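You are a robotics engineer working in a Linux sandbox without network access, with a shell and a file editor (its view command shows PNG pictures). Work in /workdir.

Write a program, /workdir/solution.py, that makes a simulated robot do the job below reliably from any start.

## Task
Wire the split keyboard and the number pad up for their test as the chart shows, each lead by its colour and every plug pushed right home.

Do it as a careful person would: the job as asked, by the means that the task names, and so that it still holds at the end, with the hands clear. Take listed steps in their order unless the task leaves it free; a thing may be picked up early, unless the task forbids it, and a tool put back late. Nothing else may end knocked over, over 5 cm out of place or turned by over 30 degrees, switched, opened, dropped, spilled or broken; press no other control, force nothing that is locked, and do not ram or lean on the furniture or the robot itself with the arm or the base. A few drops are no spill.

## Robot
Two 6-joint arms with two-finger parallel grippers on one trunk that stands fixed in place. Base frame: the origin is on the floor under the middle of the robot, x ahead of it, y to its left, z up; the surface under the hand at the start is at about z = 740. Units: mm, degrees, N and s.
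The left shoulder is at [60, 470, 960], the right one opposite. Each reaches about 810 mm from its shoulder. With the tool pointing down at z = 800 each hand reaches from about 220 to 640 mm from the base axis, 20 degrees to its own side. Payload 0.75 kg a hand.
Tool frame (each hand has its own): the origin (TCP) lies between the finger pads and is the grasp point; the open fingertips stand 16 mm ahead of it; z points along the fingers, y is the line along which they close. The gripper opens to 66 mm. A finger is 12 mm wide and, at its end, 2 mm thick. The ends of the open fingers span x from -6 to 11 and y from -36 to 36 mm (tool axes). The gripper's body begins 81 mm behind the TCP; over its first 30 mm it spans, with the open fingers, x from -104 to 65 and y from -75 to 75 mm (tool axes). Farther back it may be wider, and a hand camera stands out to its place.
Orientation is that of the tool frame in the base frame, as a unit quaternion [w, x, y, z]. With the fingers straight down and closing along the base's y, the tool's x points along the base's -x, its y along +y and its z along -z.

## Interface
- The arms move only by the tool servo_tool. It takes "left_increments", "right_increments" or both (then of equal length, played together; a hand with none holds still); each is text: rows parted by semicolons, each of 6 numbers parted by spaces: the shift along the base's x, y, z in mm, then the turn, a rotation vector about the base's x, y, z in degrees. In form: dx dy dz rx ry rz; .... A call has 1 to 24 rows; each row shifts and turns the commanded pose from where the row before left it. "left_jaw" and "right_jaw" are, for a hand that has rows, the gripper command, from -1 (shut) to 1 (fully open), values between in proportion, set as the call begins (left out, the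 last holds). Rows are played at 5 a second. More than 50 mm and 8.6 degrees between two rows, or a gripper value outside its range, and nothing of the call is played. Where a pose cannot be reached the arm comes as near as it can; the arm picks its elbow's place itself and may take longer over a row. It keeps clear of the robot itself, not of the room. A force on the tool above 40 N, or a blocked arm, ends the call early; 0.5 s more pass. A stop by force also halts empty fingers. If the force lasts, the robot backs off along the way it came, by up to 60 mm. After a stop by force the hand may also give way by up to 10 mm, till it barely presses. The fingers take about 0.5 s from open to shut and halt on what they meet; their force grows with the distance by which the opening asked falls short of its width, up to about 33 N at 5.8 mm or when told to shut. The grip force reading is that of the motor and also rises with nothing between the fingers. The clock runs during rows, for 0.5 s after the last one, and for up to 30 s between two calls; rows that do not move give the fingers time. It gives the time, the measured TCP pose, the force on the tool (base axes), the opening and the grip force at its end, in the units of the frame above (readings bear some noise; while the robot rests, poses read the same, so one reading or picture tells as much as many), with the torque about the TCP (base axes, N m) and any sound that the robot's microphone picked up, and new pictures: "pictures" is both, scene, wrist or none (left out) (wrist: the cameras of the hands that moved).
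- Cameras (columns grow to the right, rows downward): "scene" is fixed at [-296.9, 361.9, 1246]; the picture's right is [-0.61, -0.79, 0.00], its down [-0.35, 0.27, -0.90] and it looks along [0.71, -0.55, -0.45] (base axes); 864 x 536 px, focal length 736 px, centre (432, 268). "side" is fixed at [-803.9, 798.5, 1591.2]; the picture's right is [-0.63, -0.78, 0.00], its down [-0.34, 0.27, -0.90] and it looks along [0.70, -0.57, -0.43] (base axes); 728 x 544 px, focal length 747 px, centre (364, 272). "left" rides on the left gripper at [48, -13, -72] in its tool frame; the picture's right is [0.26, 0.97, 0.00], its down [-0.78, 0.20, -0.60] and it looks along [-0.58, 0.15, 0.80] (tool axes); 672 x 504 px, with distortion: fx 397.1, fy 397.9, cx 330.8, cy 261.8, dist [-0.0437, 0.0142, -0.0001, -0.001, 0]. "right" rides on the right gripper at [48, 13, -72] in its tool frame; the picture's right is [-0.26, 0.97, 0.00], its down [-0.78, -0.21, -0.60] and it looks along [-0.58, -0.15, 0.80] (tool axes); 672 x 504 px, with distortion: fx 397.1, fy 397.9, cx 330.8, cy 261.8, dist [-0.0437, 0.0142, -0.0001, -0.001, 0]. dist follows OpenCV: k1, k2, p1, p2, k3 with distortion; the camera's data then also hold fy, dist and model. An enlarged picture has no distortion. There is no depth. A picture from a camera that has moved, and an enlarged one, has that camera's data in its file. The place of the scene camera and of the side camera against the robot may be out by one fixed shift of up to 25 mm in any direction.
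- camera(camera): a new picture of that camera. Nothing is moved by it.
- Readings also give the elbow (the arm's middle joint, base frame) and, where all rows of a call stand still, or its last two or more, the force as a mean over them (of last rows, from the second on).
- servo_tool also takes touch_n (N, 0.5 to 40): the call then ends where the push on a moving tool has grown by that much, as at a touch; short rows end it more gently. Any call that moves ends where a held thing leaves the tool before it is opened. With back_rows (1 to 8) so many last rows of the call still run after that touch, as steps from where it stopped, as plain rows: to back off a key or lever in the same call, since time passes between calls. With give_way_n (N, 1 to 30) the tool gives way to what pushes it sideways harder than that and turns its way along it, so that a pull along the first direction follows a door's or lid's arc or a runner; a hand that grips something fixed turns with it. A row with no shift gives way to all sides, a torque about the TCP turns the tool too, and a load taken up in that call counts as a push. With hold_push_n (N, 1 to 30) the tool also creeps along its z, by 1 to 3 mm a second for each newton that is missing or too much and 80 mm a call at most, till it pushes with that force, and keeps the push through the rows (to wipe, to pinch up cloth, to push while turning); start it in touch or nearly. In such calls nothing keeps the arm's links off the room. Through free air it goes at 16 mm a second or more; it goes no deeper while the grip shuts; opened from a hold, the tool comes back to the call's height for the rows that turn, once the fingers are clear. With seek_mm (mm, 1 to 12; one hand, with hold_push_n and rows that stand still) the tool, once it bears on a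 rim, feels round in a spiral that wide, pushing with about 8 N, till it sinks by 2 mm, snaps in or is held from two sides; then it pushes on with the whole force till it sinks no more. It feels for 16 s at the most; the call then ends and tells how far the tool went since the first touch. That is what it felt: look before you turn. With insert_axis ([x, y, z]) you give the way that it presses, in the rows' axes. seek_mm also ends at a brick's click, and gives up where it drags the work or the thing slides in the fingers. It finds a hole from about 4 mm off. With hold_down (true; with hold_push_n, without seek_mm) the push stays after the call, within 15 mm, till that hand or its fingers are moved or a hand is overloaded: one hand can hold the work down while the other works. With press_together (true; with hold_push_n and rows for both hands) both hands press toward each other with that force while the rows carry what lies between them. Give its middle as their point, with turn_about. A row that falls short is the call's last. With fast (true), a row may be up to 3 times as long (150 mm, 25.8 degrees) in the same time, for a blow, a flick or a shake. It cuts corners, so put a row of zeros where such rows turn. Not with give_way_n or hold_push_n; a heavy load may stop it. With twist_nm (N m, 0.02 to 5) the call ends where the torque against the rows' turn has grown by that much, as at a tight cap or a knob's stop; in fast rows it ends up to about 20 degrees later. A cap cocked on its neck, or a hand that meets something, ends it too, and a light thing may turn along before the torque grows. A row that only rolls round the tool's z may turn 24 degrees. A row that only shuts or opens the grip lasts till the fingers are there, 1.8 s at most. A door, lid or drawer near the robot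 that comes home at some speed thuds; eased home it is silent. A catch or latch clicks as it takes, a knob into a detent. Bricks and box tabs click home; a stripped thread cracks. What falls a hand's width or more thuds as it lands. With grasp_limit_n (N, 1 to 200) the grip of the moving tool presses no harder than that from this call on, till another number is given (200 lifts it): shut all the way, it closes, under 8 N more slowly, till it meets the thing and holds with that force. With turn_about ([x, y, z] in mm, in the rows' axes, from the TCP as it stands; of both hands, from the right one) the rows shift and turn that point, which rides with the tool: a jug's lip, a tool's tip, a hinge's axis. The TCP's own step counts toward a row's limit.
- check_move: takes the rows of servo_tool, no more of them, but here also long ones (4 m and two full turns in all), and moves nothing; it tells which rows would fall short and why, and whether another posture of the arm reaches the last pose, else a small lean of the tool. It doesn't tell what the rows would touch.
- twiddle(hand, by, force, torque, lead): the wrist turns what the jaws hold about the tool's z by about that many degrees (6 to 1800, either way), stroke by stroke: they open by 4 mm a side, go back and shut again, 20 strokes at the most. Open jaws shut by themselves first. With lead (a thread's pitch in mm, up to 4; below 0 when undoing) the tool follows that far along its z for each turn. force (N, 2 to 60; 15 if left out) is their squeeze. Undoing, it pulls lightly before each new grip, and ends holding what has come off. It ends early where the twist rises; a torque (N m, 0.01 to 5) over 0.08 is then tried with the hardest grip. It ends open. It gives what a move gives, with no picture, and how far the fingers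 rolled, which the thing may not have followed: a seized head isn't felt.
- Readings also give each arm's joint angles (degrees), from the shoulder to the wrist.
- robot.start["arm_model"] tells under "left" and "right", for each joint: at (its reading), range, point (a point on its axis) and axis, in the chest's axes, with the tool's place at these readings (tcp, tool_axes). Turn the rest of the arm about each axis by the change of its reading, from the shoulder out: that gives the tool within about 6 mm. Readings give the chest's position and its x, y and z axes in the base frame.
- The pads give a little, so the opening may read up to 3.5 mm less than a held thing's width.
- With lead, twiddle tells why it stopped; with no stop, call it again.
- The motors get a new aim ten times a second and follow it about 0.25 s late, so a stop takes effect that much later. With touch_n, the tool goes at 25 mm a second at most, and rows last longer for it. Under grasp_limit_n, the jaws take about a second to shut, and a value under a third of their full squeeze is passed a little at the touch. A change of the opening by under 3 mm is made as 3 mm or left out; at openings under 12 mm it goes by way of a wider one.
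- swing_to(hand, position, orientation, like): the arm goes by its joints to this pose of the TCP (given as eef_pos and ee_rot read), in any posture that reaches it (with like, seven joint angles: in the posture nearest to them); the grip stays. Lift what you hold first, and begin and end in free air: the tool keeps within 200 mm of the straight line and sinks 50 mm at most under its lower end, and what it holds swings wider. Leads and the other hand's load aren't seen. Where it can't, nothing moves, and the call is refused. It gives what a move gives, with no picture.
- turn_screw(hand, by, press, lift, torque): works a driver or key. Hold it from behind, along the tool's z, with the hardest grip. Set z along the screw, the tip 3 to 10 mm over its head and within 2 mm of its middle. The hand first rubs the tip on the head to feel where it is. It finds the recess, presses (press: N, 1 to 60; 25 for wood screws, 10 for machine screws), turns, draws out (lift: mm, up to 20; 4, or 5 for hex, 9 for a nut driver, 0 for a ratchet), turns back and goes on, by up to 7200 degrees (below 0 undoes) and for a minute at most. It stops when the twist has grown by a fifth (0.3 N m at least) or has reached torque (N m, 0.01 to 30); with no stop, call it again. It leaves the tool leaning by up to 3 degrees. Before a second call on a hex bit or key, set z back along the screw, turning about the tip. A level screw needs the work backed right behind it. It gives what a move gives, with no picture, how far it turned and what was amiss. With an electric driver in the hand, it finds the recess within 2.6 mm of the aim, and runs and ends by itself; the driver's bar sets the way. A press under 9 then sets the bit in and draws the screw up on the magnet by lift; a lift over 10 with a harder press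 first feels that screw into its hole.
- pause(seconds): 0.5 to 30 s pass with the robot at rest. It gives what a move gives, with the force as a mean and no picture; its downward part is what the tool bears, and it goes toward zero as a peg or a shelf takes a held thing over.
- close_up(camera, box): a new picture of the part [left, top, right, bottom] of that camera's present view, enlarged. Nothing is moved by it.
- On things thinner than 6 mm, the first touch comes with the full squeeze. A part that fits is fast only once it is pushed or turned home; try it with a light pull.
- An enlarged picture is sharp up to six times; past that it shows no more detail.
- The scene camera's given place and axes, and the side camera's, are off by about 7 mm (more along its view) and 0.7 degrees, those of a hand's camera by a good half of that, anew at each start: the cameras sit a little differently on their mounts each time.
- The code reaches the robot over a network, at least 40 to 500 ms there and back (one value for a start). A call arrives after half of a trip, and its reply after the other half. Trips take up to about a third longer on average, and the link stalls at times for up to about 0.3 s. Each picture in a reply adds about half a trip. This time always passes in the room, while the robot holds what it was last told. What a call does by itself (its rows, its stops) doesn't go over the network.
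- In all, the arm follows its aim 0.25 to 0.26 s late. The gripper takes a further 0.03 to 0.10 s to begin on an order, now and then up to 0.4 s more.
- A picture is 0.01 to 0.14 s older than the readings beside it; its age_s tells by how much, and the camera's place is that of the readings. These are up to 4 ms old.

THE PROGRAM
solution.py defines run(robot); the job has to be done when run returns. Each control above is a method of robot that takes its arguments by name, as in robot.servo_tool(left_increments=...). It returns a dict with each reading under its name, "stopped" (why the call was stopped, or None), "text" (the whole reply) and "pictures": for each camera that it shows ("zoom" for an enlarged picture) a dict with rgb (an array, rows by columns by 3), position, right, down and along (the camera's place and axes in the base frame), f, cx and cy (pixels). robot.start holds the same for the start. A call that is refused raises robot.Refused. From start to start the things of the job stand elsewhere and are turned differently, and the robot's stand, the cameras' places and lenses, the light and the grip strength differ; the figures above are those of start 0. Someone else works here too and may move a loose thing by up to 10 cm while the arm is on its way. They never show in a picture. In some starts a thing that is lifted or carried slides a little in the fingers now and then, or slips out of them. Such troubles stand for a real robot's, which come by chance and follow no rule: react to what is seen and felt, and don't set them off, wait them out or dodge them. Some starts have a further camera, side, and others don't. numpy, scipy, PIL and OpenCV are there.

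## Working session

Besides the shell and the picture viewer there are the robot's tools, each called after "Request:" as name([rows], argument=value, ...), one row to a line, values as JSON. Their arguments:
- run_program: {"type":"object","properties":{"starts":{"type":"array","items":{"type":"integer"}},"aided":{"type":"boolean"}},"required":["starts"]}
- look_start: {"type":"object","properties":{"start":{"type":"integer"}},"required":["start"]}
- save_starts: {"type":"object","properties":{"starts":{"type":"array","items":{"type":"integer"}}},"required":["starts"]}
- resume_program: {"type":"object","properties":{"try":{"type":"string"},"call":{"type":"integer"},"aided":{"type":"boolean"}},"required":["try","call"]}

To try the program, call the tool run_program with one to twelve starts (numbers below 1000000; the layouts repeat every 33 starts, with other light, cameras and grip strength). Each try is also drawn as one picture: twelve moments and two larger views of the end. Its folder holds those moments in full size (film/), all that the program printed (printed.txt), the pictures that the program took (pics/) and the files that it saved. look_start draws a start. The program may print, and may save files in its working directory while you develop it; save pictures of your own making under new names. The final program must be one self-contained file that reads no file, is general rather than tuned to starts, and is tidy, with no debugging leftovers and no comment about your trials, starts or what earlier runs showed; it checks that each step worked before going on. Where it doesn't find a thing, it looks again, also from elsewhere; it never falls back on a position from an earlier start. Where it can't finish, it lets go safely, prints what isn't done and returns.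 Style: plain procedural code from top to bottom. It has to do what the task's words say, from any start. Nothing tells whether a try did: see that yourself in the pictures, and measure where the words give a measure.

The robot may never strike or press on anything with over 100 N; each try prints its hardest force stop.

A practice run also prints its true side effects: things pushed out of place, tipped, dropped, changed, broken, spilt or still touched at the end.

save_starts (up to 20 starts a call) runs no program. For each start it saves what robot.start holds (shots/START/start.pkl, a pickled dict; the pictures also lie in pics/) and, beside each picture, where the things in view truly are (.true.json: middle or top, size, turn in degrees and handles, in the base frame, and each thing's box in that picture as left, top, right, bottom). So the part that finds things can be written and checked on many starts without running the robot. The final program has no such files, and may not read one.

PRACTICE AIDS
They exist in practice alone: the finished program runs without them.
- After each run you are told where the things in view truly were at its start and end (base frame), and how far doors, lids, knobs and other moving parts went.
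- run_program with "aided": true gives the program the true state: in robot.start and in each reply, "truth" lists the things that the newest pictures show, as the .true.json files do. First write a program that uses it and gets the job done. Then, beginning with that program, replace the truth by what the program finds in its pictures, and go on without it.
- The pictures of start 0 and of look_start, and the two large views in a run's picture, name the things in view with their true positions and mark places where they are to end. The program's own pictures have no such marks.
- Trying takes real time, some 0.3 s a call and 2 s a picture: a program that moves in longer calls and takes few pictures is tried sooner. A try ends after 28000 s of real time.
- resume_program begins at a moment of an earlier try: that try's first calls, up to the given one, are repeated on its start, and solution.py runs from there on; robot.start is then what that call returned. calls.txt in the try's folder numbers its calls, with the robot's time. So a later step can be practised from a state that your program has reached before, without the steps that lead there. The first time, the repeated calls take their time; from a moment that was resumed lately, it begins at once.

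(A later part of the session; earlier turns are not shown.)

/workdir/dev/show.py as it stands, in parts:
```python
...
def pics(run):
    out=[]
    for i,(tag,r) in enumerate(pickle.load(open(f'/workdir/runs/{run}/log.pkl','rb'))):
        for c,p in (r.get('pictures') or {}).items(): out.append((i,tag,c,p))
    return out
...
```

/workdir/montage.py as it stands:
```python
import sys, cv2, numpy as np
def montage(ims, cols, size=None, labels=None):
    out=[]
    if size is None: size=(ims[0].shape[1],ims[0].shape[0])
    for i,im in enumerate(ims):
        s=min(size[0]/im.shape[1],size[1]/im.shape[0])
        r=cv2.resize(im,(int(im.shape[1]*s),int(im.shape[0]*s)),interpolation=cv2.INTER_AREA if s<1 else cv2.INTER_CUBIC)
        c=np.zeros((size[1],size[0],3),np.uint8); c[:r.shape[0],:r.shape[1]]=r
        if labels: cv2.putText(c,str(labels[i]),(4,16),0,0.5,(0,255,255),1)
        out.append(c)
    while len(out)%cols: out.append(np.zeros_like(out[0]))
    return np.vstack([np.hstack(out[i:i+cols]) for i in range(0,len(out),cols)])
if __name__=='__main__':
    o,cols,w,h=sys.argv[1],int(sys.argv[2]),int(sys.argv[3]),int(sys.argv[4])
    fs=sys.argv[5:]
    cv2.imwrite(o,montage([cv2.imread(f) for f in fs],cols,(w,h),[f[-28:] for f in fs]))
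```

```bash
cd /workdir; cat dev/faces.py; cat dev/show.py; cat solution.py; cat dev/t1.py dev/t2.py
```

```text
import functools, itertools
import cv2
import numpy as np
from PIL import Image, ImageDraw, ImageFont
from scipy.optimize import least_squares
from scipy.spatial.transform import Rotation

# ---------------------------------------------------------------- geometry

def turn(vector):
    return Rotation.from_rotvec(vector).as_matrix()

def turn_vector(matrix):
    return Rotation.from_matrix(matrix).as_rotvec()

def frame(axes=np.eye(3), origin=(0, 0, 0)):
    pose = np.eye(4)
    pose[:3, :3], pose[:3, 3] = axes, origin
    return pose

def nudge(step):
    return frame(turn(step[3:]), step[:3])

def place(pose, points):
    return np.asarray(points, float) @ pose[:3, :3].T + pose[:3, 3]

def moved(pose, shift):
    return frame(pose[:3, :3], pose[:3, 3] + shift)

inverse = np.linalg.inv
norm = np.linalg.norm

def make_view(picture):
    axes = np.array([picture['right'], picture['down'], picture['along']]).T
    return {'rgb': picture['rgb'],
            'grey': picture['rgb'].astype(np.float32).mean(axis=2),
            'pose': frame(Rotation.from_matrix(axes).as_matrix(), picture['position']),
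            'focal': np.array([picture['f'], picture.get('fy', picture['f'])]),
            'centre': np.array([picture['cx'], picture['cy']]),
            'dist': np.array(picture.get('dist', np.zeros(5)), float)}

def pixels(view, points):
    local = place(inverse(view['pose']), points)
    flat = np.clip(local[..., :2] / np.maximum(local[..., 2:], 1.0), -2, 2)
    x, y = flat[..., 0], flat[..., 1]
    k1, k2, p1, p2, k3 = view['dist']
    r2 = x * x + y * y
    radial = 1 + r2 * (k1 + r2 * (k2 + r2 * k3))
    bent = np.stack([x * radial + 2 * p1 * x * y + p2 * (r2 + 2 * x * x),
                     y * radial + p1 * (r2 + 2 * y * y) + 2 * p2 * x * y], -1)
    return bent * view['focal'] + view['centre']

def sample(image, spots):
    return cv2.remap(image, spots.astype(np.float32), None, cv2.INTER_LINEAR)

# ---------------------------------------------------------------- faces
MOUTHS = {'small jack': (5.0, 5.0), 'large jack': (7.85, 7.85), 'power': (7.0, 7.0),
          'narrow usb': (9.9, 4.1), 'wide usb': (13.6, 6.0)}
FACES = {
    'right half': {'sockets': {'LINK': ('small jack', 35)}, 'screws': 55,
                   'words': [('LINK', 20, 0, 13.8, 4.5)]},
    'left half': {'sockets': {'LINK': ('small jack', -35), 'USB': ('narrow usb', 35)}, 'screws': 55,
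                  'words': [('LINK', -20, 0, 13.8, 4.5), ('USB', 20, 0, 13.6, 4.6)]},
    'number pad': {'sockets': {'USB': ('narrow usb', 10)}, 'screws': 41,
                   'words': [('USB', -5, 0, 13.6, 4.6)]},
    'tester': {'sockets': {'PAD': ('wide usb', -75), 'KEYS': ('wide usb', -25),
                           'MIC': ('large jack', 25), 'POWER': ('power', 75)}, 'plate': (100, -26.4, 37.4),
               'words': [('PAD', -74.8, -15.6, 22.25, 7.9), ('KEYS', -24.9, -15.6, 29.9, 8.1),
                         ('MIC', 25, -15.6, 19.9, 8.1), ('POWER', 75, -15.6, 33.5, 6.5),
                         ('KEY', -52.7, 25.8, 24.9, 8.6), ('MATRIX', -12.1, 25.8, 46.75, 8.6),
                         ('TESTER', 40.5, 25.8, 50, 8.7)]},
    'microphone': {'sockets': {'OUT': ('large jack', 0)}, 'plate': (30, -26.4, 37.4),
                   'words': [('OUT', 0, -15.6, 24, 8.1), ('MICROPHONE', 0, 25.8, 52, 5.6)]},
    'supply': {'sockets': {'OUT': ('power', 0)}, 'plate': (35, -26.4, 37.4),
               'words': [('OUT', 0, -15.6, 24, 8.1), ('SUPPLY', -8, 25.8, 42, 7.5)]},
}
FINE = 6.0

def spot(across, down, depth=0.0):
    return np.array([depth, -across, -down], float)

def face_marks(name):
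    face, marks = FACES[name], []

    def add(centre, ink, error, kind):
        ink = cv2.GaussianBlur(ink.astype(np.float32), (0, 0), 0.25 * FINE)
        marks.append({'centre': centre, 'look': -ink, 'weight': np.eye(2) / error, 'kind': kind})

    def canvas(width, height):
        return np.meshgrid(*[np.arange(-int(s * FINE / 2), int(s * FINE / 2) + 1) / FINE for s in (width, height)])

    def soft(inside):
        return np.clip(inside * FINE + 0.5, 0, 1)

    def oval(width, height, margin):
        u, v = canvas(width + 2 * margin, height + 2 * margin)
        return soft((1 - np.hypot(2 * u / width, 2 * v / height)) * height / 2)

    for text, across, down, width, height in face['words']:
        sheet = Image.new('L', (90 * len(text), 130))
        ImageDraw.Draw(sheet).text((10, 10), text, 255, ImageFont.load_default(80), stroke_width=2)
        size = (int(width * FINE / 2) * 2 + 1, int(height * FINE / 2) * 2 + 1)
        ink = np.array(sheet.crop(sheet.getbbox()).resize(size, Image.BOX)) / 255
        add(spot(across, down), np.pad(ink, int(1.5 * FINE)), 0.25, text)
    for label, (kind, across) in face['sockets'].items():
        width, height = MOUTHS[kind]
        u, v = canvas(width + 5, height + 5)
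        slot = soft(width / 2 - abs(u)) * soft(height / 2 - abs(v))
        add(spot(across, 0), slot if 'usb' in kind else oval(width, height, 2.5), 0.08, 'hole ' + label)
    if 'screws' in face:
        for side, depth in itertools.product((-1, 1), (5, 99)):
            add(spot(side * face['screws'], -11.5, depth), oval(4.5, 3.0 if depth < 50 else 2.0, 1.3), 0.1, 'screw%d%d' % (side, depth))
    else:
        half, top, bottom = face['plate']
        u, v = canvas(8, 8)
        for side, (level, end) in itertools.product((-1, 1), ((top, -1), (bottom, 1))):
            add(spot(side * (half - 2), level - 2 * end), 1 - soft(2 - side * u) * soft(2 - end * v), 0.1, 'corner%d%d' % (side, end))
    return marks

def flatten(view, pose, centre, half_size, density):
    """The picture as it falls on a plane parallel to the face, around centre."""
    u, v = np.meshgrid(*[np.arange(-n, n + 1) / density for n in half_size])
    points = centre + np.stack([0 * u, -u, -v], -1)
    return sample(view['grey'], pixels(view, place(pose, points)))

def likeness(view, pose, mark, reach, density=FINE):
    look = mark['look']
    half = np.array(look.shape[::-1]) // 2
    if density != FINE:
        half = np.ceil(half * density / FINE).astype(int)
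        look = cv2.resize(look, tuple(2 * half + 1), interpolation=cv2.INTER_AREA)
    seen = flatten(view, pose, mark['centre'], half + np.round(np.array(reach) * density).astype(int), density)
    score = cv2.matchTemplate(seen, look, cv2.TM_CCOEFF_NORMED)
    dot = cv2.matchTemplate(seen, look - look.mean(), cv2.TM_CCORR) / (look.std() * look.size)
    return score * np.clip(dot / 3, 0, 1)

def peak(score):
    row, col = np.unravel_index(np.argmax(score), score.shape)
    at = np.array([col, row], float)
    for axis, line in enumerate((score[row], score[:, col])):
        i = int(at[axis])
        if 0 < i < len(line) - 1:
            at[axis] += 0.5 * (line[i - 1] - line[i + 1]) / (line[i - 1] - 2 * line[i] + line[i + 1] - 1e-9)
    return at - np.array(score.shape[::-1]) // 2, score[row, col]

def vote(view, pose, marks, reach, density, slack):
    size = 2 * int(slack * density) + 1
    total = sum(cv2.dilate(np.clip(likeness(view, pose, m, reach, density) - 0.3, 0, 1) ** 2, np.ones((size, size)))
                * m['look'].size ** 0.25 for m in marks)
    shift, score = peak(cv2.blur(total, (size, size)))
    return pose @ frame(origin=spot(*shift / density)), score / sum(0.49 * m['look'].size ** 0.25 for m in marks)

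def fit_face(view, pose, marks, reaches, least, doubt, prior=None):
    prior = pose if prior is None else prior
    eye = view['pose'][:3, 3]
    for reach in reaches:
        found = [(m, *peak(likeness(view, pose, m, (reach, reach)))) for m in marks]
        found = [(m, shift / FINE, score) for m, shift, score in found if score > least]
        if not found:
            return pose, []
        centres = np.array([m['centre'] for m, _, _ in found])
        weights = np.array([m['weight'] for m, _, _ in found]) * min(1, 1.0 / reach)
        seen = place(pose, [m['centre'] + spot(*shift) for m, shift, _ in found])

        def misses(step):
            back = inverse(prior @ nudge(step))
            start, rays = place(back, eye), (seen - eye) @ back[:3, :3].T
            hits = start + rays * (centres[:, :1] - start[0]) / rays[:, :1]
            return (centres - hits)[:, 1:]

        def cost(step):
            off = np.einsum('nij,nj->ni', weights, misses(step))
            size = (off ** 2).sum(1, keepdims=True) / 4 + 1e-9
            return np.r_[(off * np.sqrt(np.log1p(size) / size)).ravel(), step / doubt]

        now = inverse(prior) @ pose
        step = least_squares(cost, np.r_[now[:3, 3], turn_vector(now[:3, :3])], x_scale=doubt).x
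        pose = prior @ nudge(step)
    return pose, [(m, miss, score) for (m, _, score), miss in zip(found, misses(step))]

def seek_face(view, name, guess, spread):
    marks = face_marks(name)
    near = [m for m in marks if m['centre'][0] < 50]
    eye = view['pose'][:3, 3]
    ray = guess[:3, 3] - eye
    steps = int(np.ceil(spread[0] / ray[0] / 0.07))
    tried = [vote(view, moved(guess, ray * (np.exp(0.07 * k) - 1)) @ frame(turn([roll, 0, 0])), near, spread[1:], 1.5, 1.0)
             for k in range(-steps, steps + 1) for roll in np.radians([-6, -3, 0, 3, 6])]
    tried.sort(key=lambda t: -t[1])
    doubt = np.r_[20, 20, 20, np.radians([4, 4, 7])]
    best = None
    for pose, score in tried[:3]:
        prior = frame(guess[:3, :3], pose[:3, 3])
        pose, _ = fit_face(view, pose, near, (3, 2), 0.55, doubt, prior)
        pose, found = fit_face(view, pose, marks, (8, 2, 1), 0.55, doubt, prior) if len(near) < len(marks) else fit_face(view, pose, marks, (1.5, 1), 0.55, doubt, prior)
        quality = sum(s for m, miss, s in found if norm(miss) < 0.7) / len(marks)
        if best is None or quality > best[1]:
            best = pose, quality, found
    return best
import sys,pickle; sys.path.insert(0,'/workdir'); 
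from montage import montage
import cv2
def pics(run):
    out=[]
    for i,(tag,r) in enumerate(pickle.load(open(f'/workdir/runs/{run}/log.pkl','rb'))):
        for c,p in (r.get('pictures') or {}).items(): out.append((i,tag,c,p))
    return out
if __name__=='__main__':
    P=pics(sys.argv[1]); cols=int(sys.argv[2]); w=int(sys.argv[3]); sel=eval('lambda i,tag,c:'+sys.argv[4])
    P=[x for x in P if sel(*x[:3])]
    cv2.imwrite('/workdir/tmp/m.png',montage([(p['rgb'][::-1,::-1,::-1] if c not in('scene','side') and 'scene' not in t else p['rgb'][:,:,::-1]) for i,t,c,p in P],cols,(w,w*3//4),[f'{i} {t} {c}' for i,t,c,p in P]))
import sys; sys.path.insert(0,'/workdir/dev')
from lib import *
def run(robot):
    quiet(); b=B(robot)
    try: main(b)
    finally: b.save()
def main(b):
    S=b.robot.start
    kb=[t for t in b.truth.values() if t['name']=='left keyboard half'][0]['centre']
    T0=list(b.truth.values())
    def plug(name,side):
        return sorted([t for t in T0 if t['name']==name],key=lambda t:side*t['centre'][1])[-1]
    def view(h,X,dist,yaw,tilt,px,tag):
        CT=camera_in_tool(S,h); R=hand([0,0,0],yaw,tilt)[:3,:3]
        ray=np.array([(px[0]-331)/397,(px[1]-262)/397,1]); ray*=dist/np.linalg.norm(ray)
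        T=T_(R,np.array(X)-R@(CT[:3,:3]@ray+CT[:3,3]))
        q,e=ik(b.arm[h],T,joints(b.r,h))
        if e>0.1 or abs(q[4])<0.25: print('unreachable',tag,T[:3,3]); return
        return b.go(h,T,still=2,pictures='wrist',tag=tag)['pictures'][h]
    def centre(p,col):
        pass
    x=kb[0]-52; y=kb[1]
    for tilt in (0,15):
      for xx,yy in ((300,250),(300,30)):
        b.go('left',hand([xx,yy,1000],0,tilt),still=2,pictures='wrist',tag='over')
    def dev(h,name,X,d,z):
        for yaw,tilt in ((0,0),(0,20),(15,10)):
            if view(h,X,d,yaw,tilt,(331,300),name) is not None: b.zoom(h,(331,310),z,name)
    def plugs(h,name,side):
        t=plug(name,side); yaw=(t['yaw']+90+180)%360-180
        for dy,tilt,row,d in ((0,-10,110,160),(-yaw,0,110,160),(-yaw,20,260,170)):
            p=view(h,t['centre'],d,np.clip(yaw,-80,80)+dy*80/90,tilt,(331,row),name)
            if p is not None: b.zoom(h,(331,row),3,name)
    dev('left','rh',[x-10,y+143,780],200,2.1); dev('left','lh',[x,y,780],200,2.1)
    plugs('left','red small jack plug',1); plugs('left','yellow narrow usb plug',1)
    b.go('left',hand([300,250,950]))
    for tilt in (0,15):
      for xx,yy in ((300,-450),(300,-200)):
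        b.go('right',hand([xx,yy,1000],0,tilt),still=2,pictures='wrist',tag='over')
    dev('right','pad',[x,y-131,780],200,2.3); dev('right','tester',[x,y-290,775],290,2.2); dev('right','mic',[x,y-425,772],170,2.6); dev('right','psu',[x,y-505,772],170,2.6)
    plugs('right','white large jack plug',1); plugs('right','black power plug',1); plugs('right','blue wide usb plug',1)
import sys; sys.path.insert(0,'/workdir/dev')
from faces import *
from show import pics, montage
import pickle,time
np.set_printoptions(precision=2,suppress=True,linewidth=200)
NAMES={'rh':('right half',-10,143),'lh':('left half',0,0),'pad':('number pad',0,-131),'tester':('tester',0,-315),'mic':('microphone',0,-490),'psu':('supply',0,-590)}
KB={0:(522,25),1:(522,75),19:(522,75),26:(522,75)}
out=[];ims=[]
for run in ('006_start1','006_start19','006_start26','004_start0','004_start19','004_start26','005_start0'):
    s=int(run.split('start')[1])
    P=pics(run)
    for i,tag,c,p in P:
        if tag not in NAMES or c!='zoom': continue
        v=make_view(p)
        for t in ([tag] if tag not in('mic','psu') else ['mic','psu']):
            name,dx,dy=NAMES[t]
            g=frame(origin=[KB[s][0]-52+dx,KB[s][1]+dy,776])
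            px=pixels(v,g[:3,3])
            if not (0<px[0]<672 and 0<px[1]<506): continue
            t0=time.time(); pose,q,found=seek_face(v,name,g,(30,40,30))
            print(run,i,name,'q %.2f'%q,pose[:3,3],np.degrees(turn_vector(pose[:3,:3])),len(found),'%.1fs'%(time.time()-t0))
            out.append((run,i,name,pose,q,[(m['kind'],miss,s) for m,miss,s in found]))
pickle.dump(out,open('/workdir/tmp/t1.pkl','wb'))
import sys; sys.path.insert(0,'/workdir/dev')
from faces import *
from show import pics, montage
import pickle,collections
np.set_printoptions(precision=2,suppress=True,linewidth=200)
out=pickle.load(open('/workdir/tmp/t1.pkl','rb'))
PP={r:{x[0]:x[3] for x in pics(r)} for r in {o[0] for o in out}}
ims=[]
for name in FACES:
    acc=[];res=collections.defaultdict(list)
    for run,i,n,pose,q,found in out:
        if n!=name or q<0.45: continue
        v=make_view(PP[run][i]); 
        for k,miss,s in found: res[k].append(np.r_[miss,s])
        half=(int(110*6),int(42*6)) if name=='tester' else (int(65*6),int(42*6))
        im=flatten(v,pose,np.zeros(3),half,6.); m=np.median(im[half[1]-30:half[1]+30,half[0]-100:half[0]+100]); im=im/max(m,1); im[im==0]=np.nan; acc.append(im)
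    print(name,len(acc),'; '.join(f"{k} n{len(r)} {np.median(r,0)}" for k,r in res.items()))
    im=np.nan_to_num(np.nanmedian(acc,0)); np.save(f'/workdir/tmp/tex_{name}.npy',im)
    im=cv2.cvtColor(np.clip(im*170,0,255).astype(np.uint8),cv2.COLOR_GRAY2BGR)
    for u in range(-110,111,10):
        for w in range(-40,41,10): cv2.drawMarker(im,(half[0]+u*6,half[1]+w*6),(0,255,0) if u or w else (0,0,255),0,5)
    ims.append(im)
cv2.imwrite('/workdir/tmp/m.png',np.vstack([np.hstack([ims[2][130:380],ims[1][130:380]]),np.hstack([ims[4],ims[5]])]))
```

```bash
cd /workdir; python3 dev/show.py 005_start0 3 500 "c=='zoom'"; ls runs; cat runs/005_start0/out.txt | cut -c1-200 | head -50
```

```text
003_start0
004_start0
004_start19
004_start26
005_start0
005_start19
005_start26
006_start1
006_start19
006_start26
 left [351.7  19.1 900. ] err [-0.1   1.6   0.3   0.   -0.12  0.11] F [4.4, -7.3, 2.0] w 65.9  t 1.3 real 1.2
 left [404.54 205.62 893.  ] err [-0.54 -1.82 -1.3   2.03  0.42 -1.13] F [7.7, -7.2, -1.3] w 43.0  t 4.6 real 2.9
pre left [404.54 205.62 783.  ] err [-0.94 -0.52  9.3   1.29 -0.51 -0.87] F [1.17, -1.56, 2.13] w 43.0  t 6.2 real 3.6
down left [404.54 205.62 747.  ] err [ 0.06 -0.72 19.7   1.49 -1.09 -0.32] F [-6.34, 4.18, 17.9] w 41.9  t 8.5 real 3.3
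shut left [404.54 205.62 747.  ] err [-0.54 -0.02 11.3   1.47 -0.77 -0.26] F [-0.53, -0.45, 9.76] w 9.6  t 10.5 real 2.7
held left [404.54 205.62 803.  ] err [-5.24  2.48 -3.7   2.29  0.34 -0.08] F [3.71, -3.73, -4.69] w 9.6  t 12.4 real 4.6
 left [400.  61. 805.] err [-0.7   7.8  -4.7   0.41  0.3   0.31] F [2.7, -3.5, -3.7] w 9.6  t 16.0 real 6.5
front left [415.  61. 787.] err [-4.7   4.3   3.9  -0.3  -0.04 -0.29] F [-6.5, 7.98, 2.01] w 9.6  t 17.4 real 2.6
 left [400.  61. 805.] err [-0.3   5.3  -5.2   0.44  0.19 -0.5 ] F [4.4, -7.0, -4.8] w 9.6  t 18.7 real 1.4
 left [404.54 205.62 803.  ] err [-2.94  0.08  1.8   1.98  0.04 -1.36] F [2.2, -2.1, -2.1] w 9.6  t 22.0 real 5.5
 left [404.54 205.62 753.  ] err [-2.24 -1.42  9.5   1.36 -0.4  -1.02] F [1.4, -0.7, 2.2] w 9.6  t 23.6 real 2.4
 left [404.54 205.62 753.  ] err [-3.14 -1.42  9.5   1.35 -0.24 -0.99] F [-0.68, -0.58, 3.8] w 42.4  t 25.1 real 3.0
 left [404.54 205.62 853.  ] err [-5.74  1.68 -4.7   2.76  0.81 -0.65] F [-0.9, 0.9, -3.8] w 42.6  t 26.3 real 1.4
 left [404.54 205.62 900.  ] err [-4.54  0.48 -4.9   2.76  0.81 -0.65] F [-0.3, -1.1, -4.1] w 42.6  t 27.4 real 1.0
 left [278.89 215.7  893.  ] err [ 1.81 -0.1   4.8   2.26  0.04 -0.93] F [4.9, -7.6, -1.5] w 42.6  t 28.8 real 1.5
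pre left [278.89 215.7  783.  ] err [ 1.81 -0.7   9.7   1.25 -0.39 -0.66] F [1.45, -0.52, 2.29] w 42.6  t 30.4 real 3.0
down left [278.89 215.7  747.  ] err [ 1.01  0.7  11.1   1.42 -0.53 -0.69] F [0.18, 0.35, 4.69] w 42.6  t 32.8 real 2.8
shut left [278.89 215.7  747.  ] err [ 2.91  1.3  11.    1.47 -0.84 -0.74] F [1.64, 0.13, 6.59] w 13.9  t 34.7 real 2.0
held left [278.89 215.7  803.  ] err [-1.89  4.7   1.7   2.62 -0.02 -0.29] F [2.16, -2.04, -4.59] w 13.9  t 36.5 real 4.7
 left [400. -10. 805.] err [-4.2   4.8   0.8   0.15 -0.04 -0.21] F [-7.3, 11.6, 1.3] w 13.8  t 40.3 real 8.5
front left [415. -10. 787.] err [-4.4   4.8   0.6   0.33 -0.15 -0.52] F [-7.44, 11.53, 2.09] w 13.8  t 41.7 real 4.8
 left [400. -10. 805.] err [  0.     5.   -10.6    0.82   0.19  -0.67] F [9.1, -13.0, -3.4] w 13.8  t 42.8 real 1.6
 left [278.89 215.7  803.  ] err [-1.49 -0.5   3.9   2.24  0.11 -1.34] F [4.3, -6.4, -4.0] w 13.9  t 46.3 real 7.1
 left [278.89 215.7  753.  ] err [-0.99 -1.5  11.2   1.24 -0.48 -1.09] F [0.7, -1.9, 2.5] w 13.9  t 47.9 real 3.1
 left [278.89 215.7  753.  ] err [-0.29 -0.8  10.9   1.47 -0.84 -0.74] F [0.91, -1.18, 2.76] w 42.9  t 49.4 real 1.6
 left [278.89 215.7  853.  ] err [-3.39  3.8   0.8   3.02 -0.02 -0.47] F [-1.5, 0.4, -4.5] w 42.9  t 50.6 real 0.8
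 left [300. 250. 950.] err [-3.7   2.    0.    0.34  0.57  0.46] F [0.1, -0.3, -4.6] w 42.9  t 54.0 real 2.2
 right [ 367.5 -353.6  900. ] err [-1.2  -0.3   5.8   0.34 -0.69 -0.12] F [0.7, 0.3, 2.6] w 65.9  t 55.7 real 1.3
 right [ 350.23 -101.67  893.  ] err [-0.93 -3.73 -2.   -1.7   0.24  0.7 ] F [-4.6, -9.1, 1.0] w 43.0  t 58.3 real 1.6
pre right [ 350.23 -101.67  783.  ] err [-0.33 -0.93  2.5  -1.33  0.04  0.24] F [0.5, 0.81, 2.44] w 43.0  t 60.0 real 1.8
down right [ 350.23 -101.67  747.  ] err [-0.13 -0.73 12.5  -1.53 -0.43  0.08] F [-4.96, -6.12, 17.43] w 42.1  t 62.3 real 2.0
shut right [ 350.23 -101.67  747.  ] err [ 9.17  1.37 11.7  -0.29 -1.87  0.03] F [2.33, 1.22, 11.63] w 0.0  t 64.2 real 1.0
held right [ 350.23 -101.67  803.  ] err [ -1.53  -7.13 -12.7   -2.7    0.46  -0.27] F [3.16, 4.34, -4.68] w 0.0  t 66.1 real 1.7
 right [ 400. -200.  805.] err [-3.2  -2.4  -6.2  -1.02 -0.04 -0.18] F [5.3, 5.9, -5.3] w 0.0  t 69.0 real 1.2
front right [ 415. -200.  787.] err [-5.4  -3.    0.   -0.45 -0.04 -0.08] F [-5.24, -4.02, 2.6] w 0.0  t 70.5 real 1.2
 right [ 400. -200.  805.] err [-0.2  -3.9  -6.4  -0.81  0.19 -0.03] F [5.5, 4.4, -4.5] w 0.0  t 71.6 real 0.4
 right [ 350.23 -101.67  803.  ] err [-0.43 -5.33 -0.7  -2.03  0.34  0.51] F [-4.5, -8.2, 2.7] w 0.0  t 74.2 real 1.5
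 right [ 350.23 -101.67  753.  ] err [-0.13 -3.13  5.6  -1.68  0.18  0.29] F [-5.5, -6.4, 10.0] w 0.0  t 75.9 real 0.9
 right [ 350.23 -101.67  753.  ] err [-13.03  -5.03   7.1   -3.38   1.21   0.25] F [-10.43, -8.18, 18.73] w 40.0  t 77.3 real 0.8
 right [ 350.23 -101.67  853.  ] err [ -3.33  -5.33 -15.1   -2.92   0.82   0.08] F [0.1, 0.2, -4.1] w 42.7  t 78.5 real 1.1
 right [ 350.23 -101.67  900.  ] err [ -2.13  -3.53 -15.4   -2.92   0.82   0.08] F [-0.1, 1.1, -3.9] w 42.7  t 79.6 real 0.6
 right [ 415.88 -136.42  893.  ] err [-4.88 -3.28 -1.6   0.22  1.16  0.07] F [-7.3, -4.3, 0.4] w 42.7  t 84.4 real 2.6
pre right [ 415.88 -136.42  783.  ] err [-3.18 -0.88  2.2   0.54  0.94  0.36] F [0.32, 0.66, 2.79] w 42.7  t 86.1 real 1.5
down right [ 415.88 -136.42  747.  ] err [-2.68 -1.28 10.6   1.05  1.06  0.54] F [-6.32, -6.15, 18.45] w 43.8  t 88.4 real 1.7
shut right [ 415.88 -136.42  747.  ] err [-0.18 -1.88 10.8   1.3   0.64  0.55] F [-6.8, -7.26, 20.04] w 30.6 stopped in row 1 (right hand): the force on the tool passed its limit at 40 N (the readings
held right [ 415.88 -136.42  803.  ] err [-5.68 -4.68  0.4   0.4   2.06  0.55] F [0.26, -0.11, -5.06] w 30.6  t 91.4 real 1.6 stops so far: 1, the hardest at 40 N
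 right [ 400. -290.  805.] err [-1.3   1.7  10.8  -0.5  -0.73  0.84] F [5.7, 3.7, -4.0] w 30.6  t 94.6 real 1.6 stops so far: 1, the hardest at 40 N
front right [ 415. -290.  787.] err [-4.3  -0.5  15.2  -0.48 -0.87  0.73] F [-4.64, -2.55, 2.81] w 30.6  t 96.0 real 1.5 stops so far: 1, the hardest at 40 N
 right [ 400. -290.  805.] err [ 0.4  -0.9  10.9  -0.49 -0.87  0.15] F [6.2, 3.4, -5.1] w 30.6  t 97.1 real 0.5 stops so far: 1, the hardest at 40 N
 right [ 415.88 -136.42  803.  ] err [-1.88 -3.98 12.4   1.04  1.22 -0.33] F [-7.2, -4.2, 1.9] w 30.6  t 100.0 real 1.6 stops so far: 1, the hardest at 40 N
```

View /workdir/tmp/m.png

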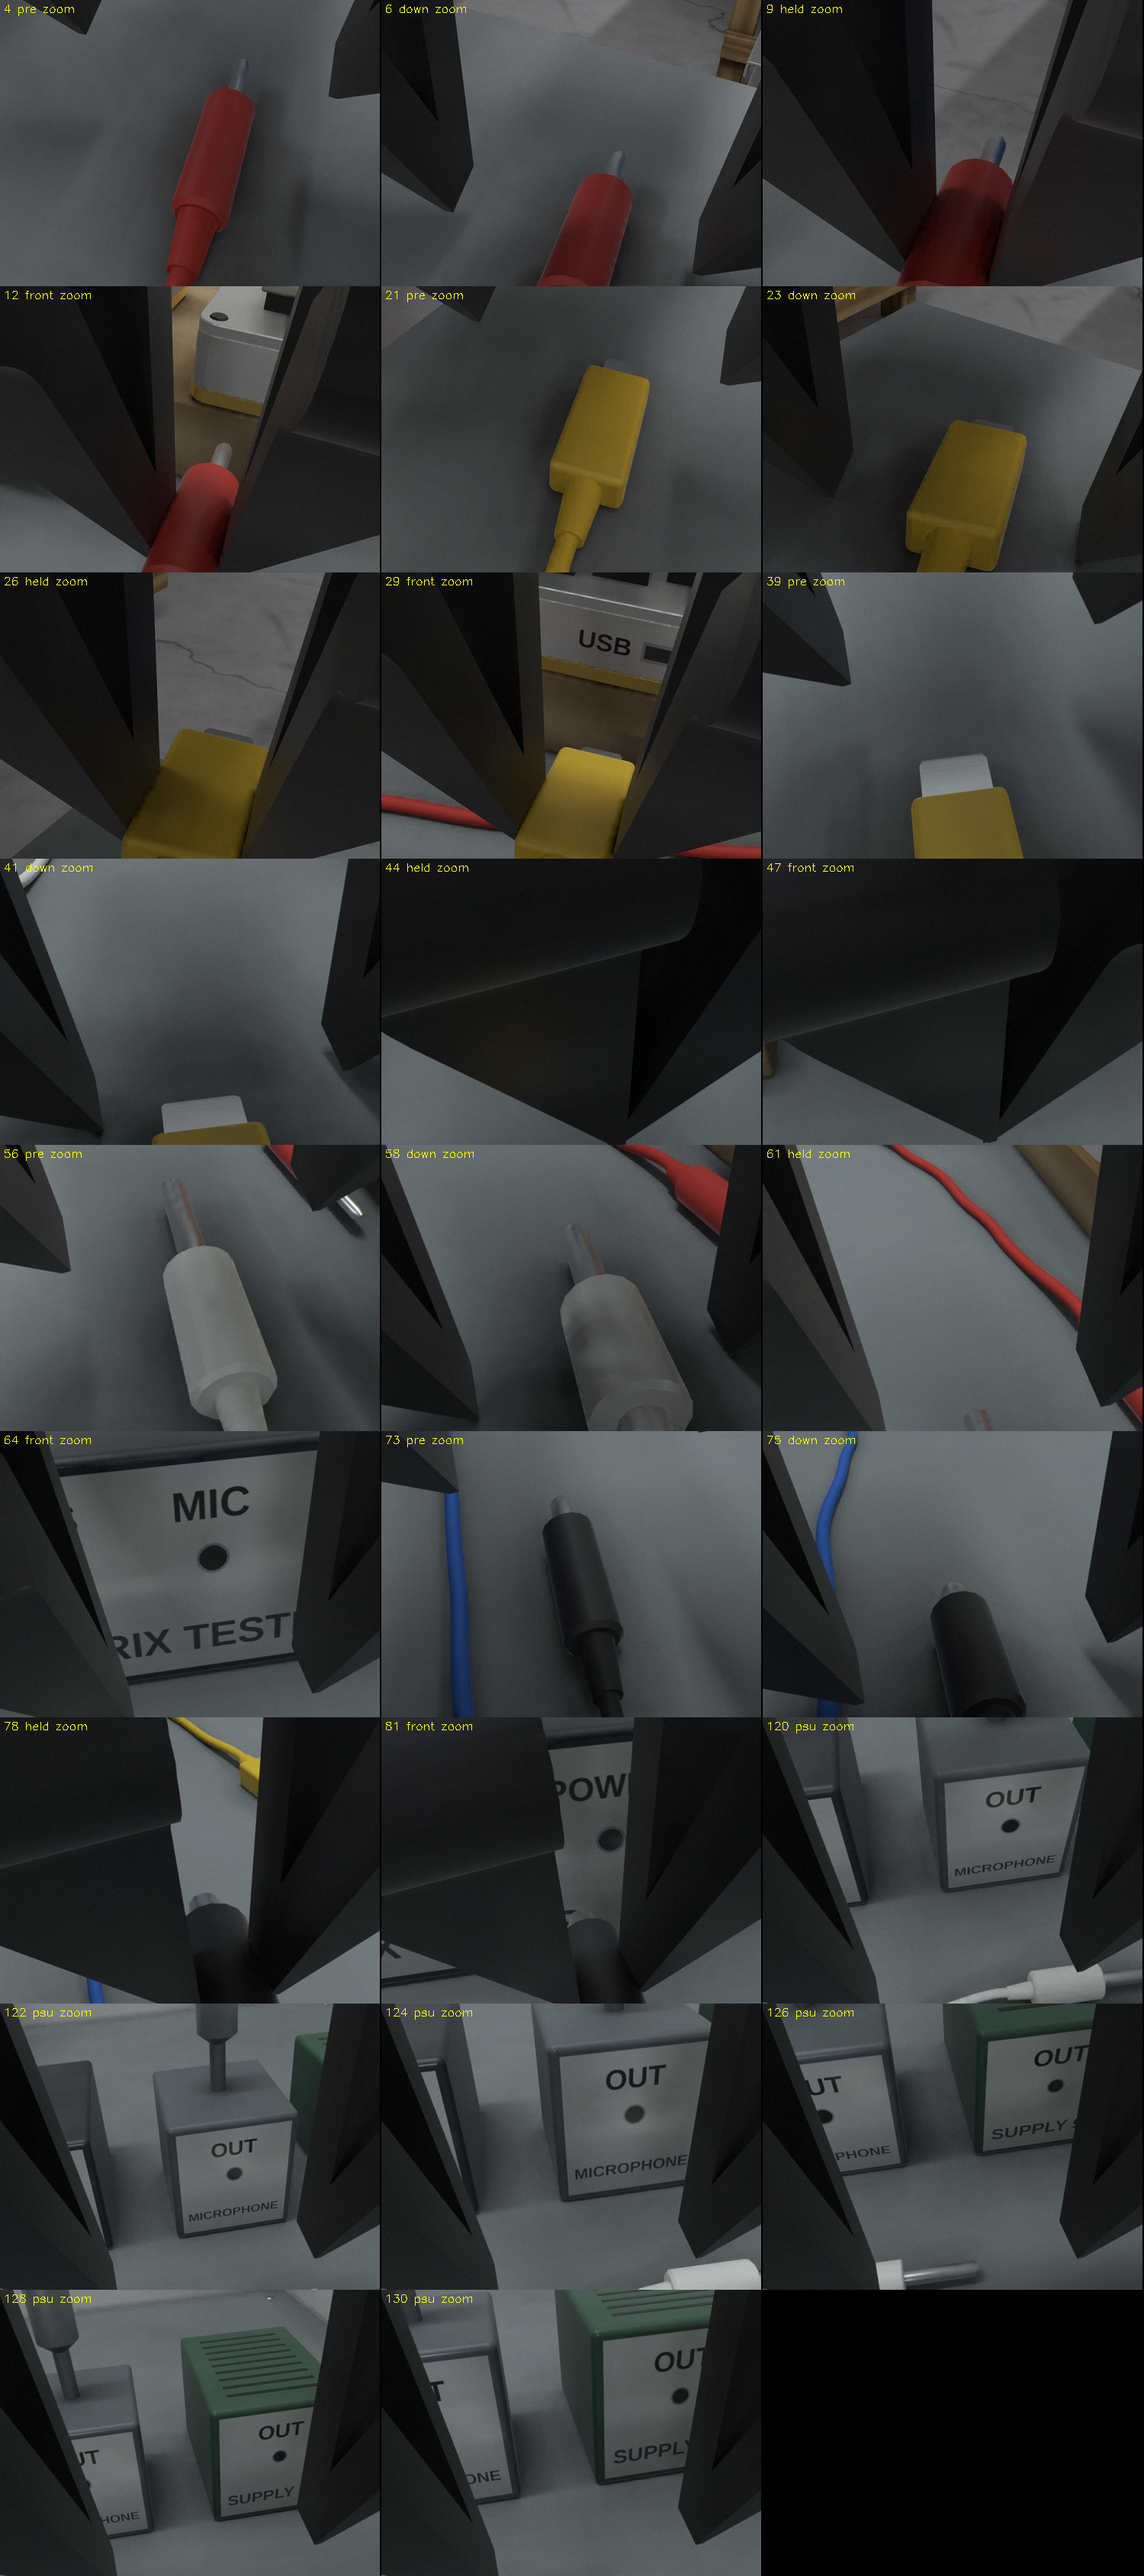

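View /workdir/start0/pics/000_scene.png

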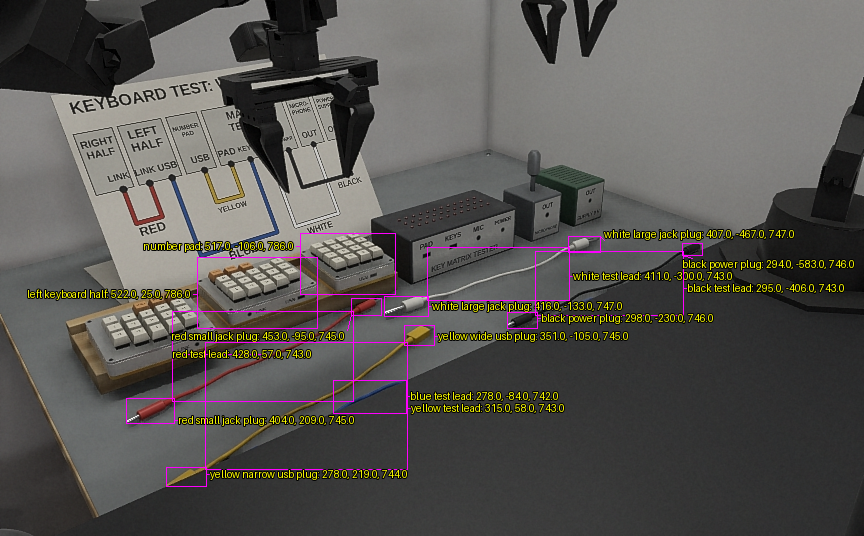

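```bash
cd /workdir; python3 - <<'E'
import sys; sys.path.insert(0,'dev')
from show import *
import numpy as np
ims=[];lab=[]
for run in ('006_start1','006_start19','006_start26'):
    for i,t,c,p in pics(run):
        if c=='zoom' and t in('blue wide usb plug',): ims.append(p['rgb'][::-1,::-1,::-1]); lab.append(f'{run} {i}')
a=montage(ims,3,(448,336),lab)
im=np.load('tmp/tex_tester.npy'); im=cv2.cvtColor(np.clip(im*170,0,255).astype(np.uint8),cv2.COLOR_GRAY2BGR)
im=cv2.resize(im,(a.shape[1],im.shape[0]*a.shape[1]//im.shape[1]))
cv2.imwrite('tmp/m.png',np.vstack([a,im]))
E
python3 -c "
import json
for t in json.load(open('/workdir/shots/0/pics/000_scene.true.json')) if True else 0: print(t)
" 2>&1 | cut -c1-260 | head -30; ls shots/0 shots/0/pics
```

```text
time_s
things
shots/0:
pics
start.pkl

shots/0/pics:
000_left.json
000_left.png
000_left.true.json
000_right.json
000_right.png
000_right.true.json
000_scene.json
000_scene.png
000_scene.true.json
000_side.json
000_side.png
000_side.true.json
```

View /workdir/tmp/m.png

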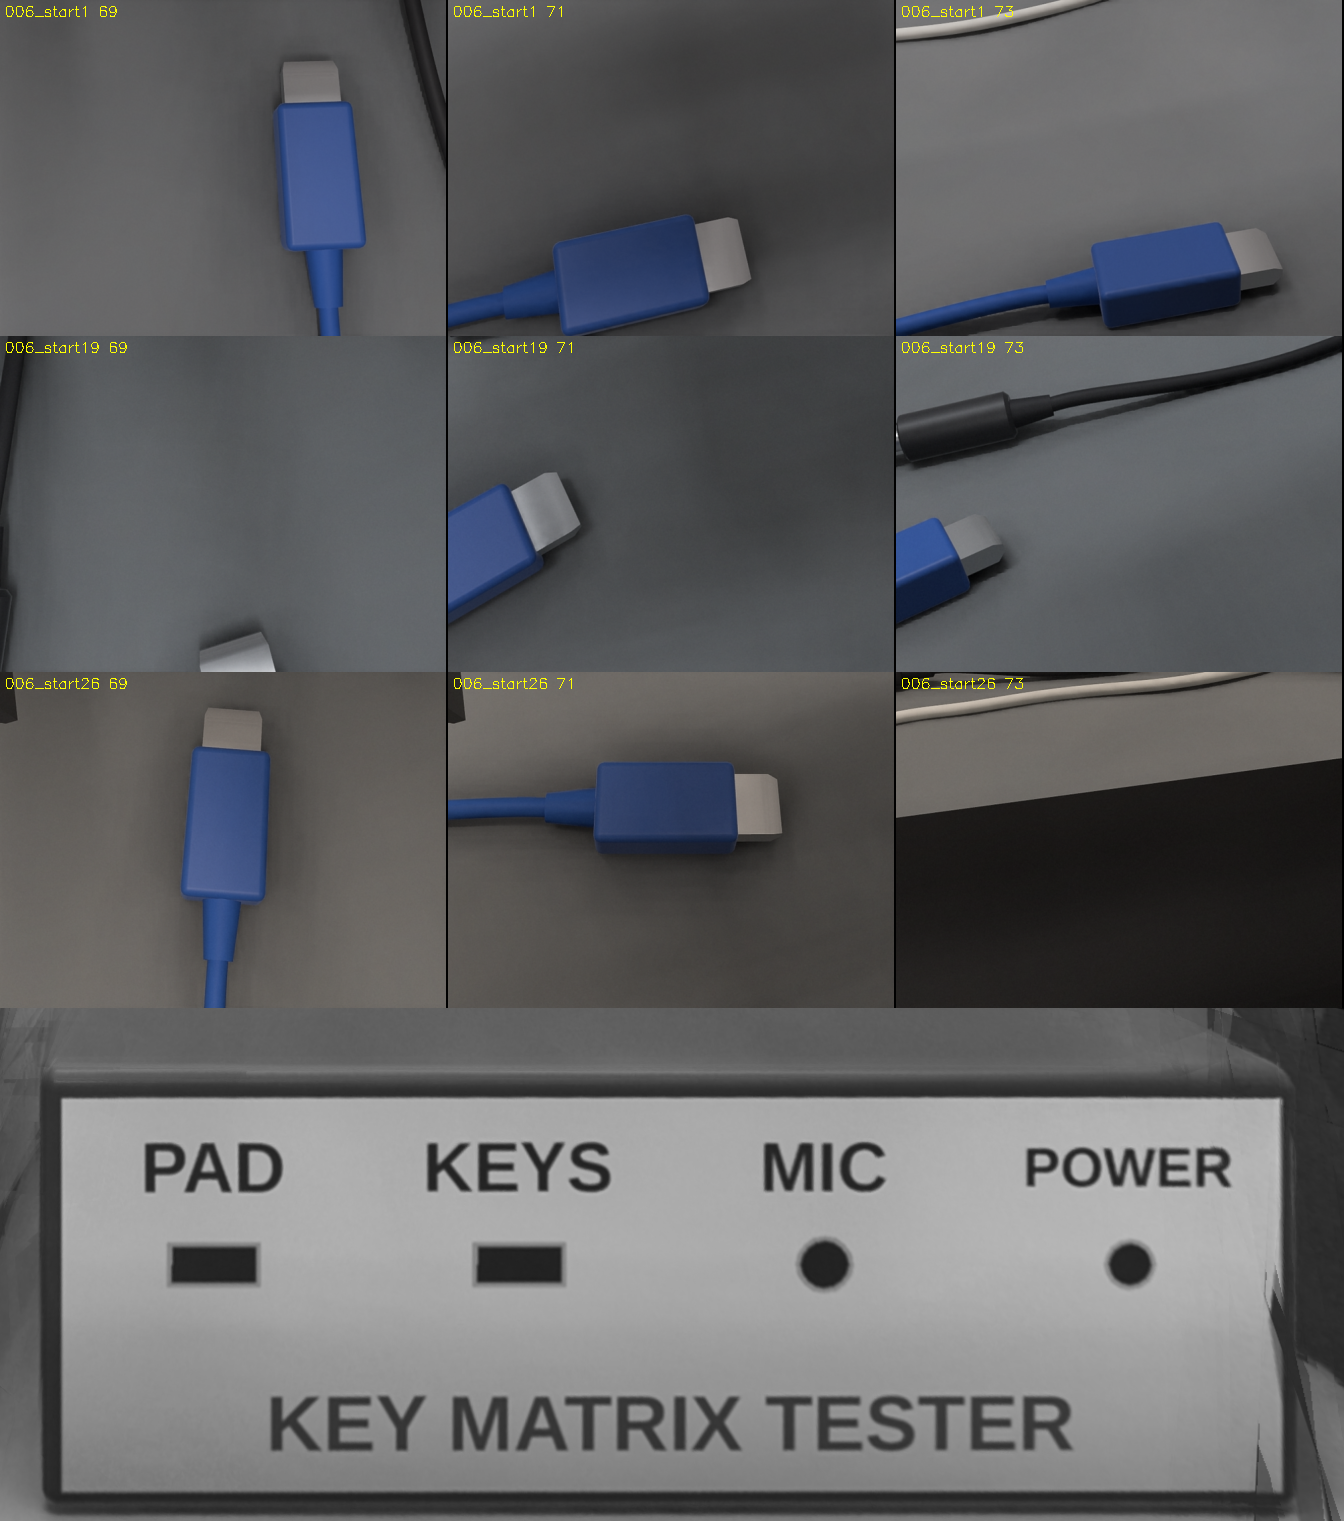

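```bash
cd /workdir; python3 dev/show.py 005_start0 2 672 "c in('left','right') and tag in('front',) or (tag=='pre' and c in('left','right') and i<25)"; python3 -c "
import json
for t in json.load(open('/workdir/shots/0/pics/000_scene.true.json'))['things']: print(t)
" 2>&1 | cut -c1-260 | head -8
```

```text
{'name': 'red test lead', 'centre': [428.0, 57.0, 743.0], 'corners': [[449.0, -72.0, 745.0], [408.0, 185.0, 745.0], [408.0, 185.0, 745.0], [449.0, -72.0, 745.0]], 'top_z': 746.0, 'box': [172, 311, 353, 401]}
{'name': 'red small jack plug', 'centre': [404.0, 209.0, 745.0], 'size': [11.0, 11.0, 52.0], 'yaw': 9.0, 'tilt': 90, 'foot_top_z': [739.0, 752.0], 'box': [126, 398, 174, 423]}
{'name': 'red small jack plug', 'centre': [453.0, -95.0, 745.0], 'size': [11.0, 11.0, 52.0], 'yaw': -171.0, 'tilt': 90, 'foot_top_z': [739.0, 752.0], 'box': [351, 298, 381, 315]}
{'name': 'blue test lead', 'centre': [278.0, -84.0, 742.0], 'corners': [[272.0, -304.0, 745.0], [273.0, 135.0, 744.0], [273.0, 135.0, 744.0], [272.0, -304.0, 745.0]], 'top_z': 745.0, 'box': [333, 380, 406, 413]}
{'name': 'blue narrow usb plug', 'centre': [271.0, 155.0, 744.0], 'size': [15.0, 9.0, 44.0], 'yaw': 7.0, 'tilt': 90, 'foot_top_z': [740.0, 749.0]}
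{'name': 'yellow test lead', 'centre': [315.0, 58.0, 743.0], 'corners': [[347.0, -84.0, 745.0], [283.0, 199.0, 744.0], [283.0, 199.0, 744.0], [347.0, -84.0, 745.0]], 'top_z': 745.0, 'box': [205, 342, 407, 469]}
{'name': 'yellow narrow usb plug', 'centre': [278.0, 219.0, 744.0], 'size': [15.0, 9.0, 44.0], 'yaw': 15.0, 'tilt': 90, 'foot_top_z': [740.0, 749.0], 'box': [166, 467, 206, 486]}
{'name': 'yellow wide usb plug', 'centre': [351.0, -105.0, 745.0], 'size': [16.0, 10.0, 47.0], 'yaw': -167.0, 'tilt': 90, 'foot_top_z': [740.0, 750.0], 'box': [404, 325, 434, 345]}
```

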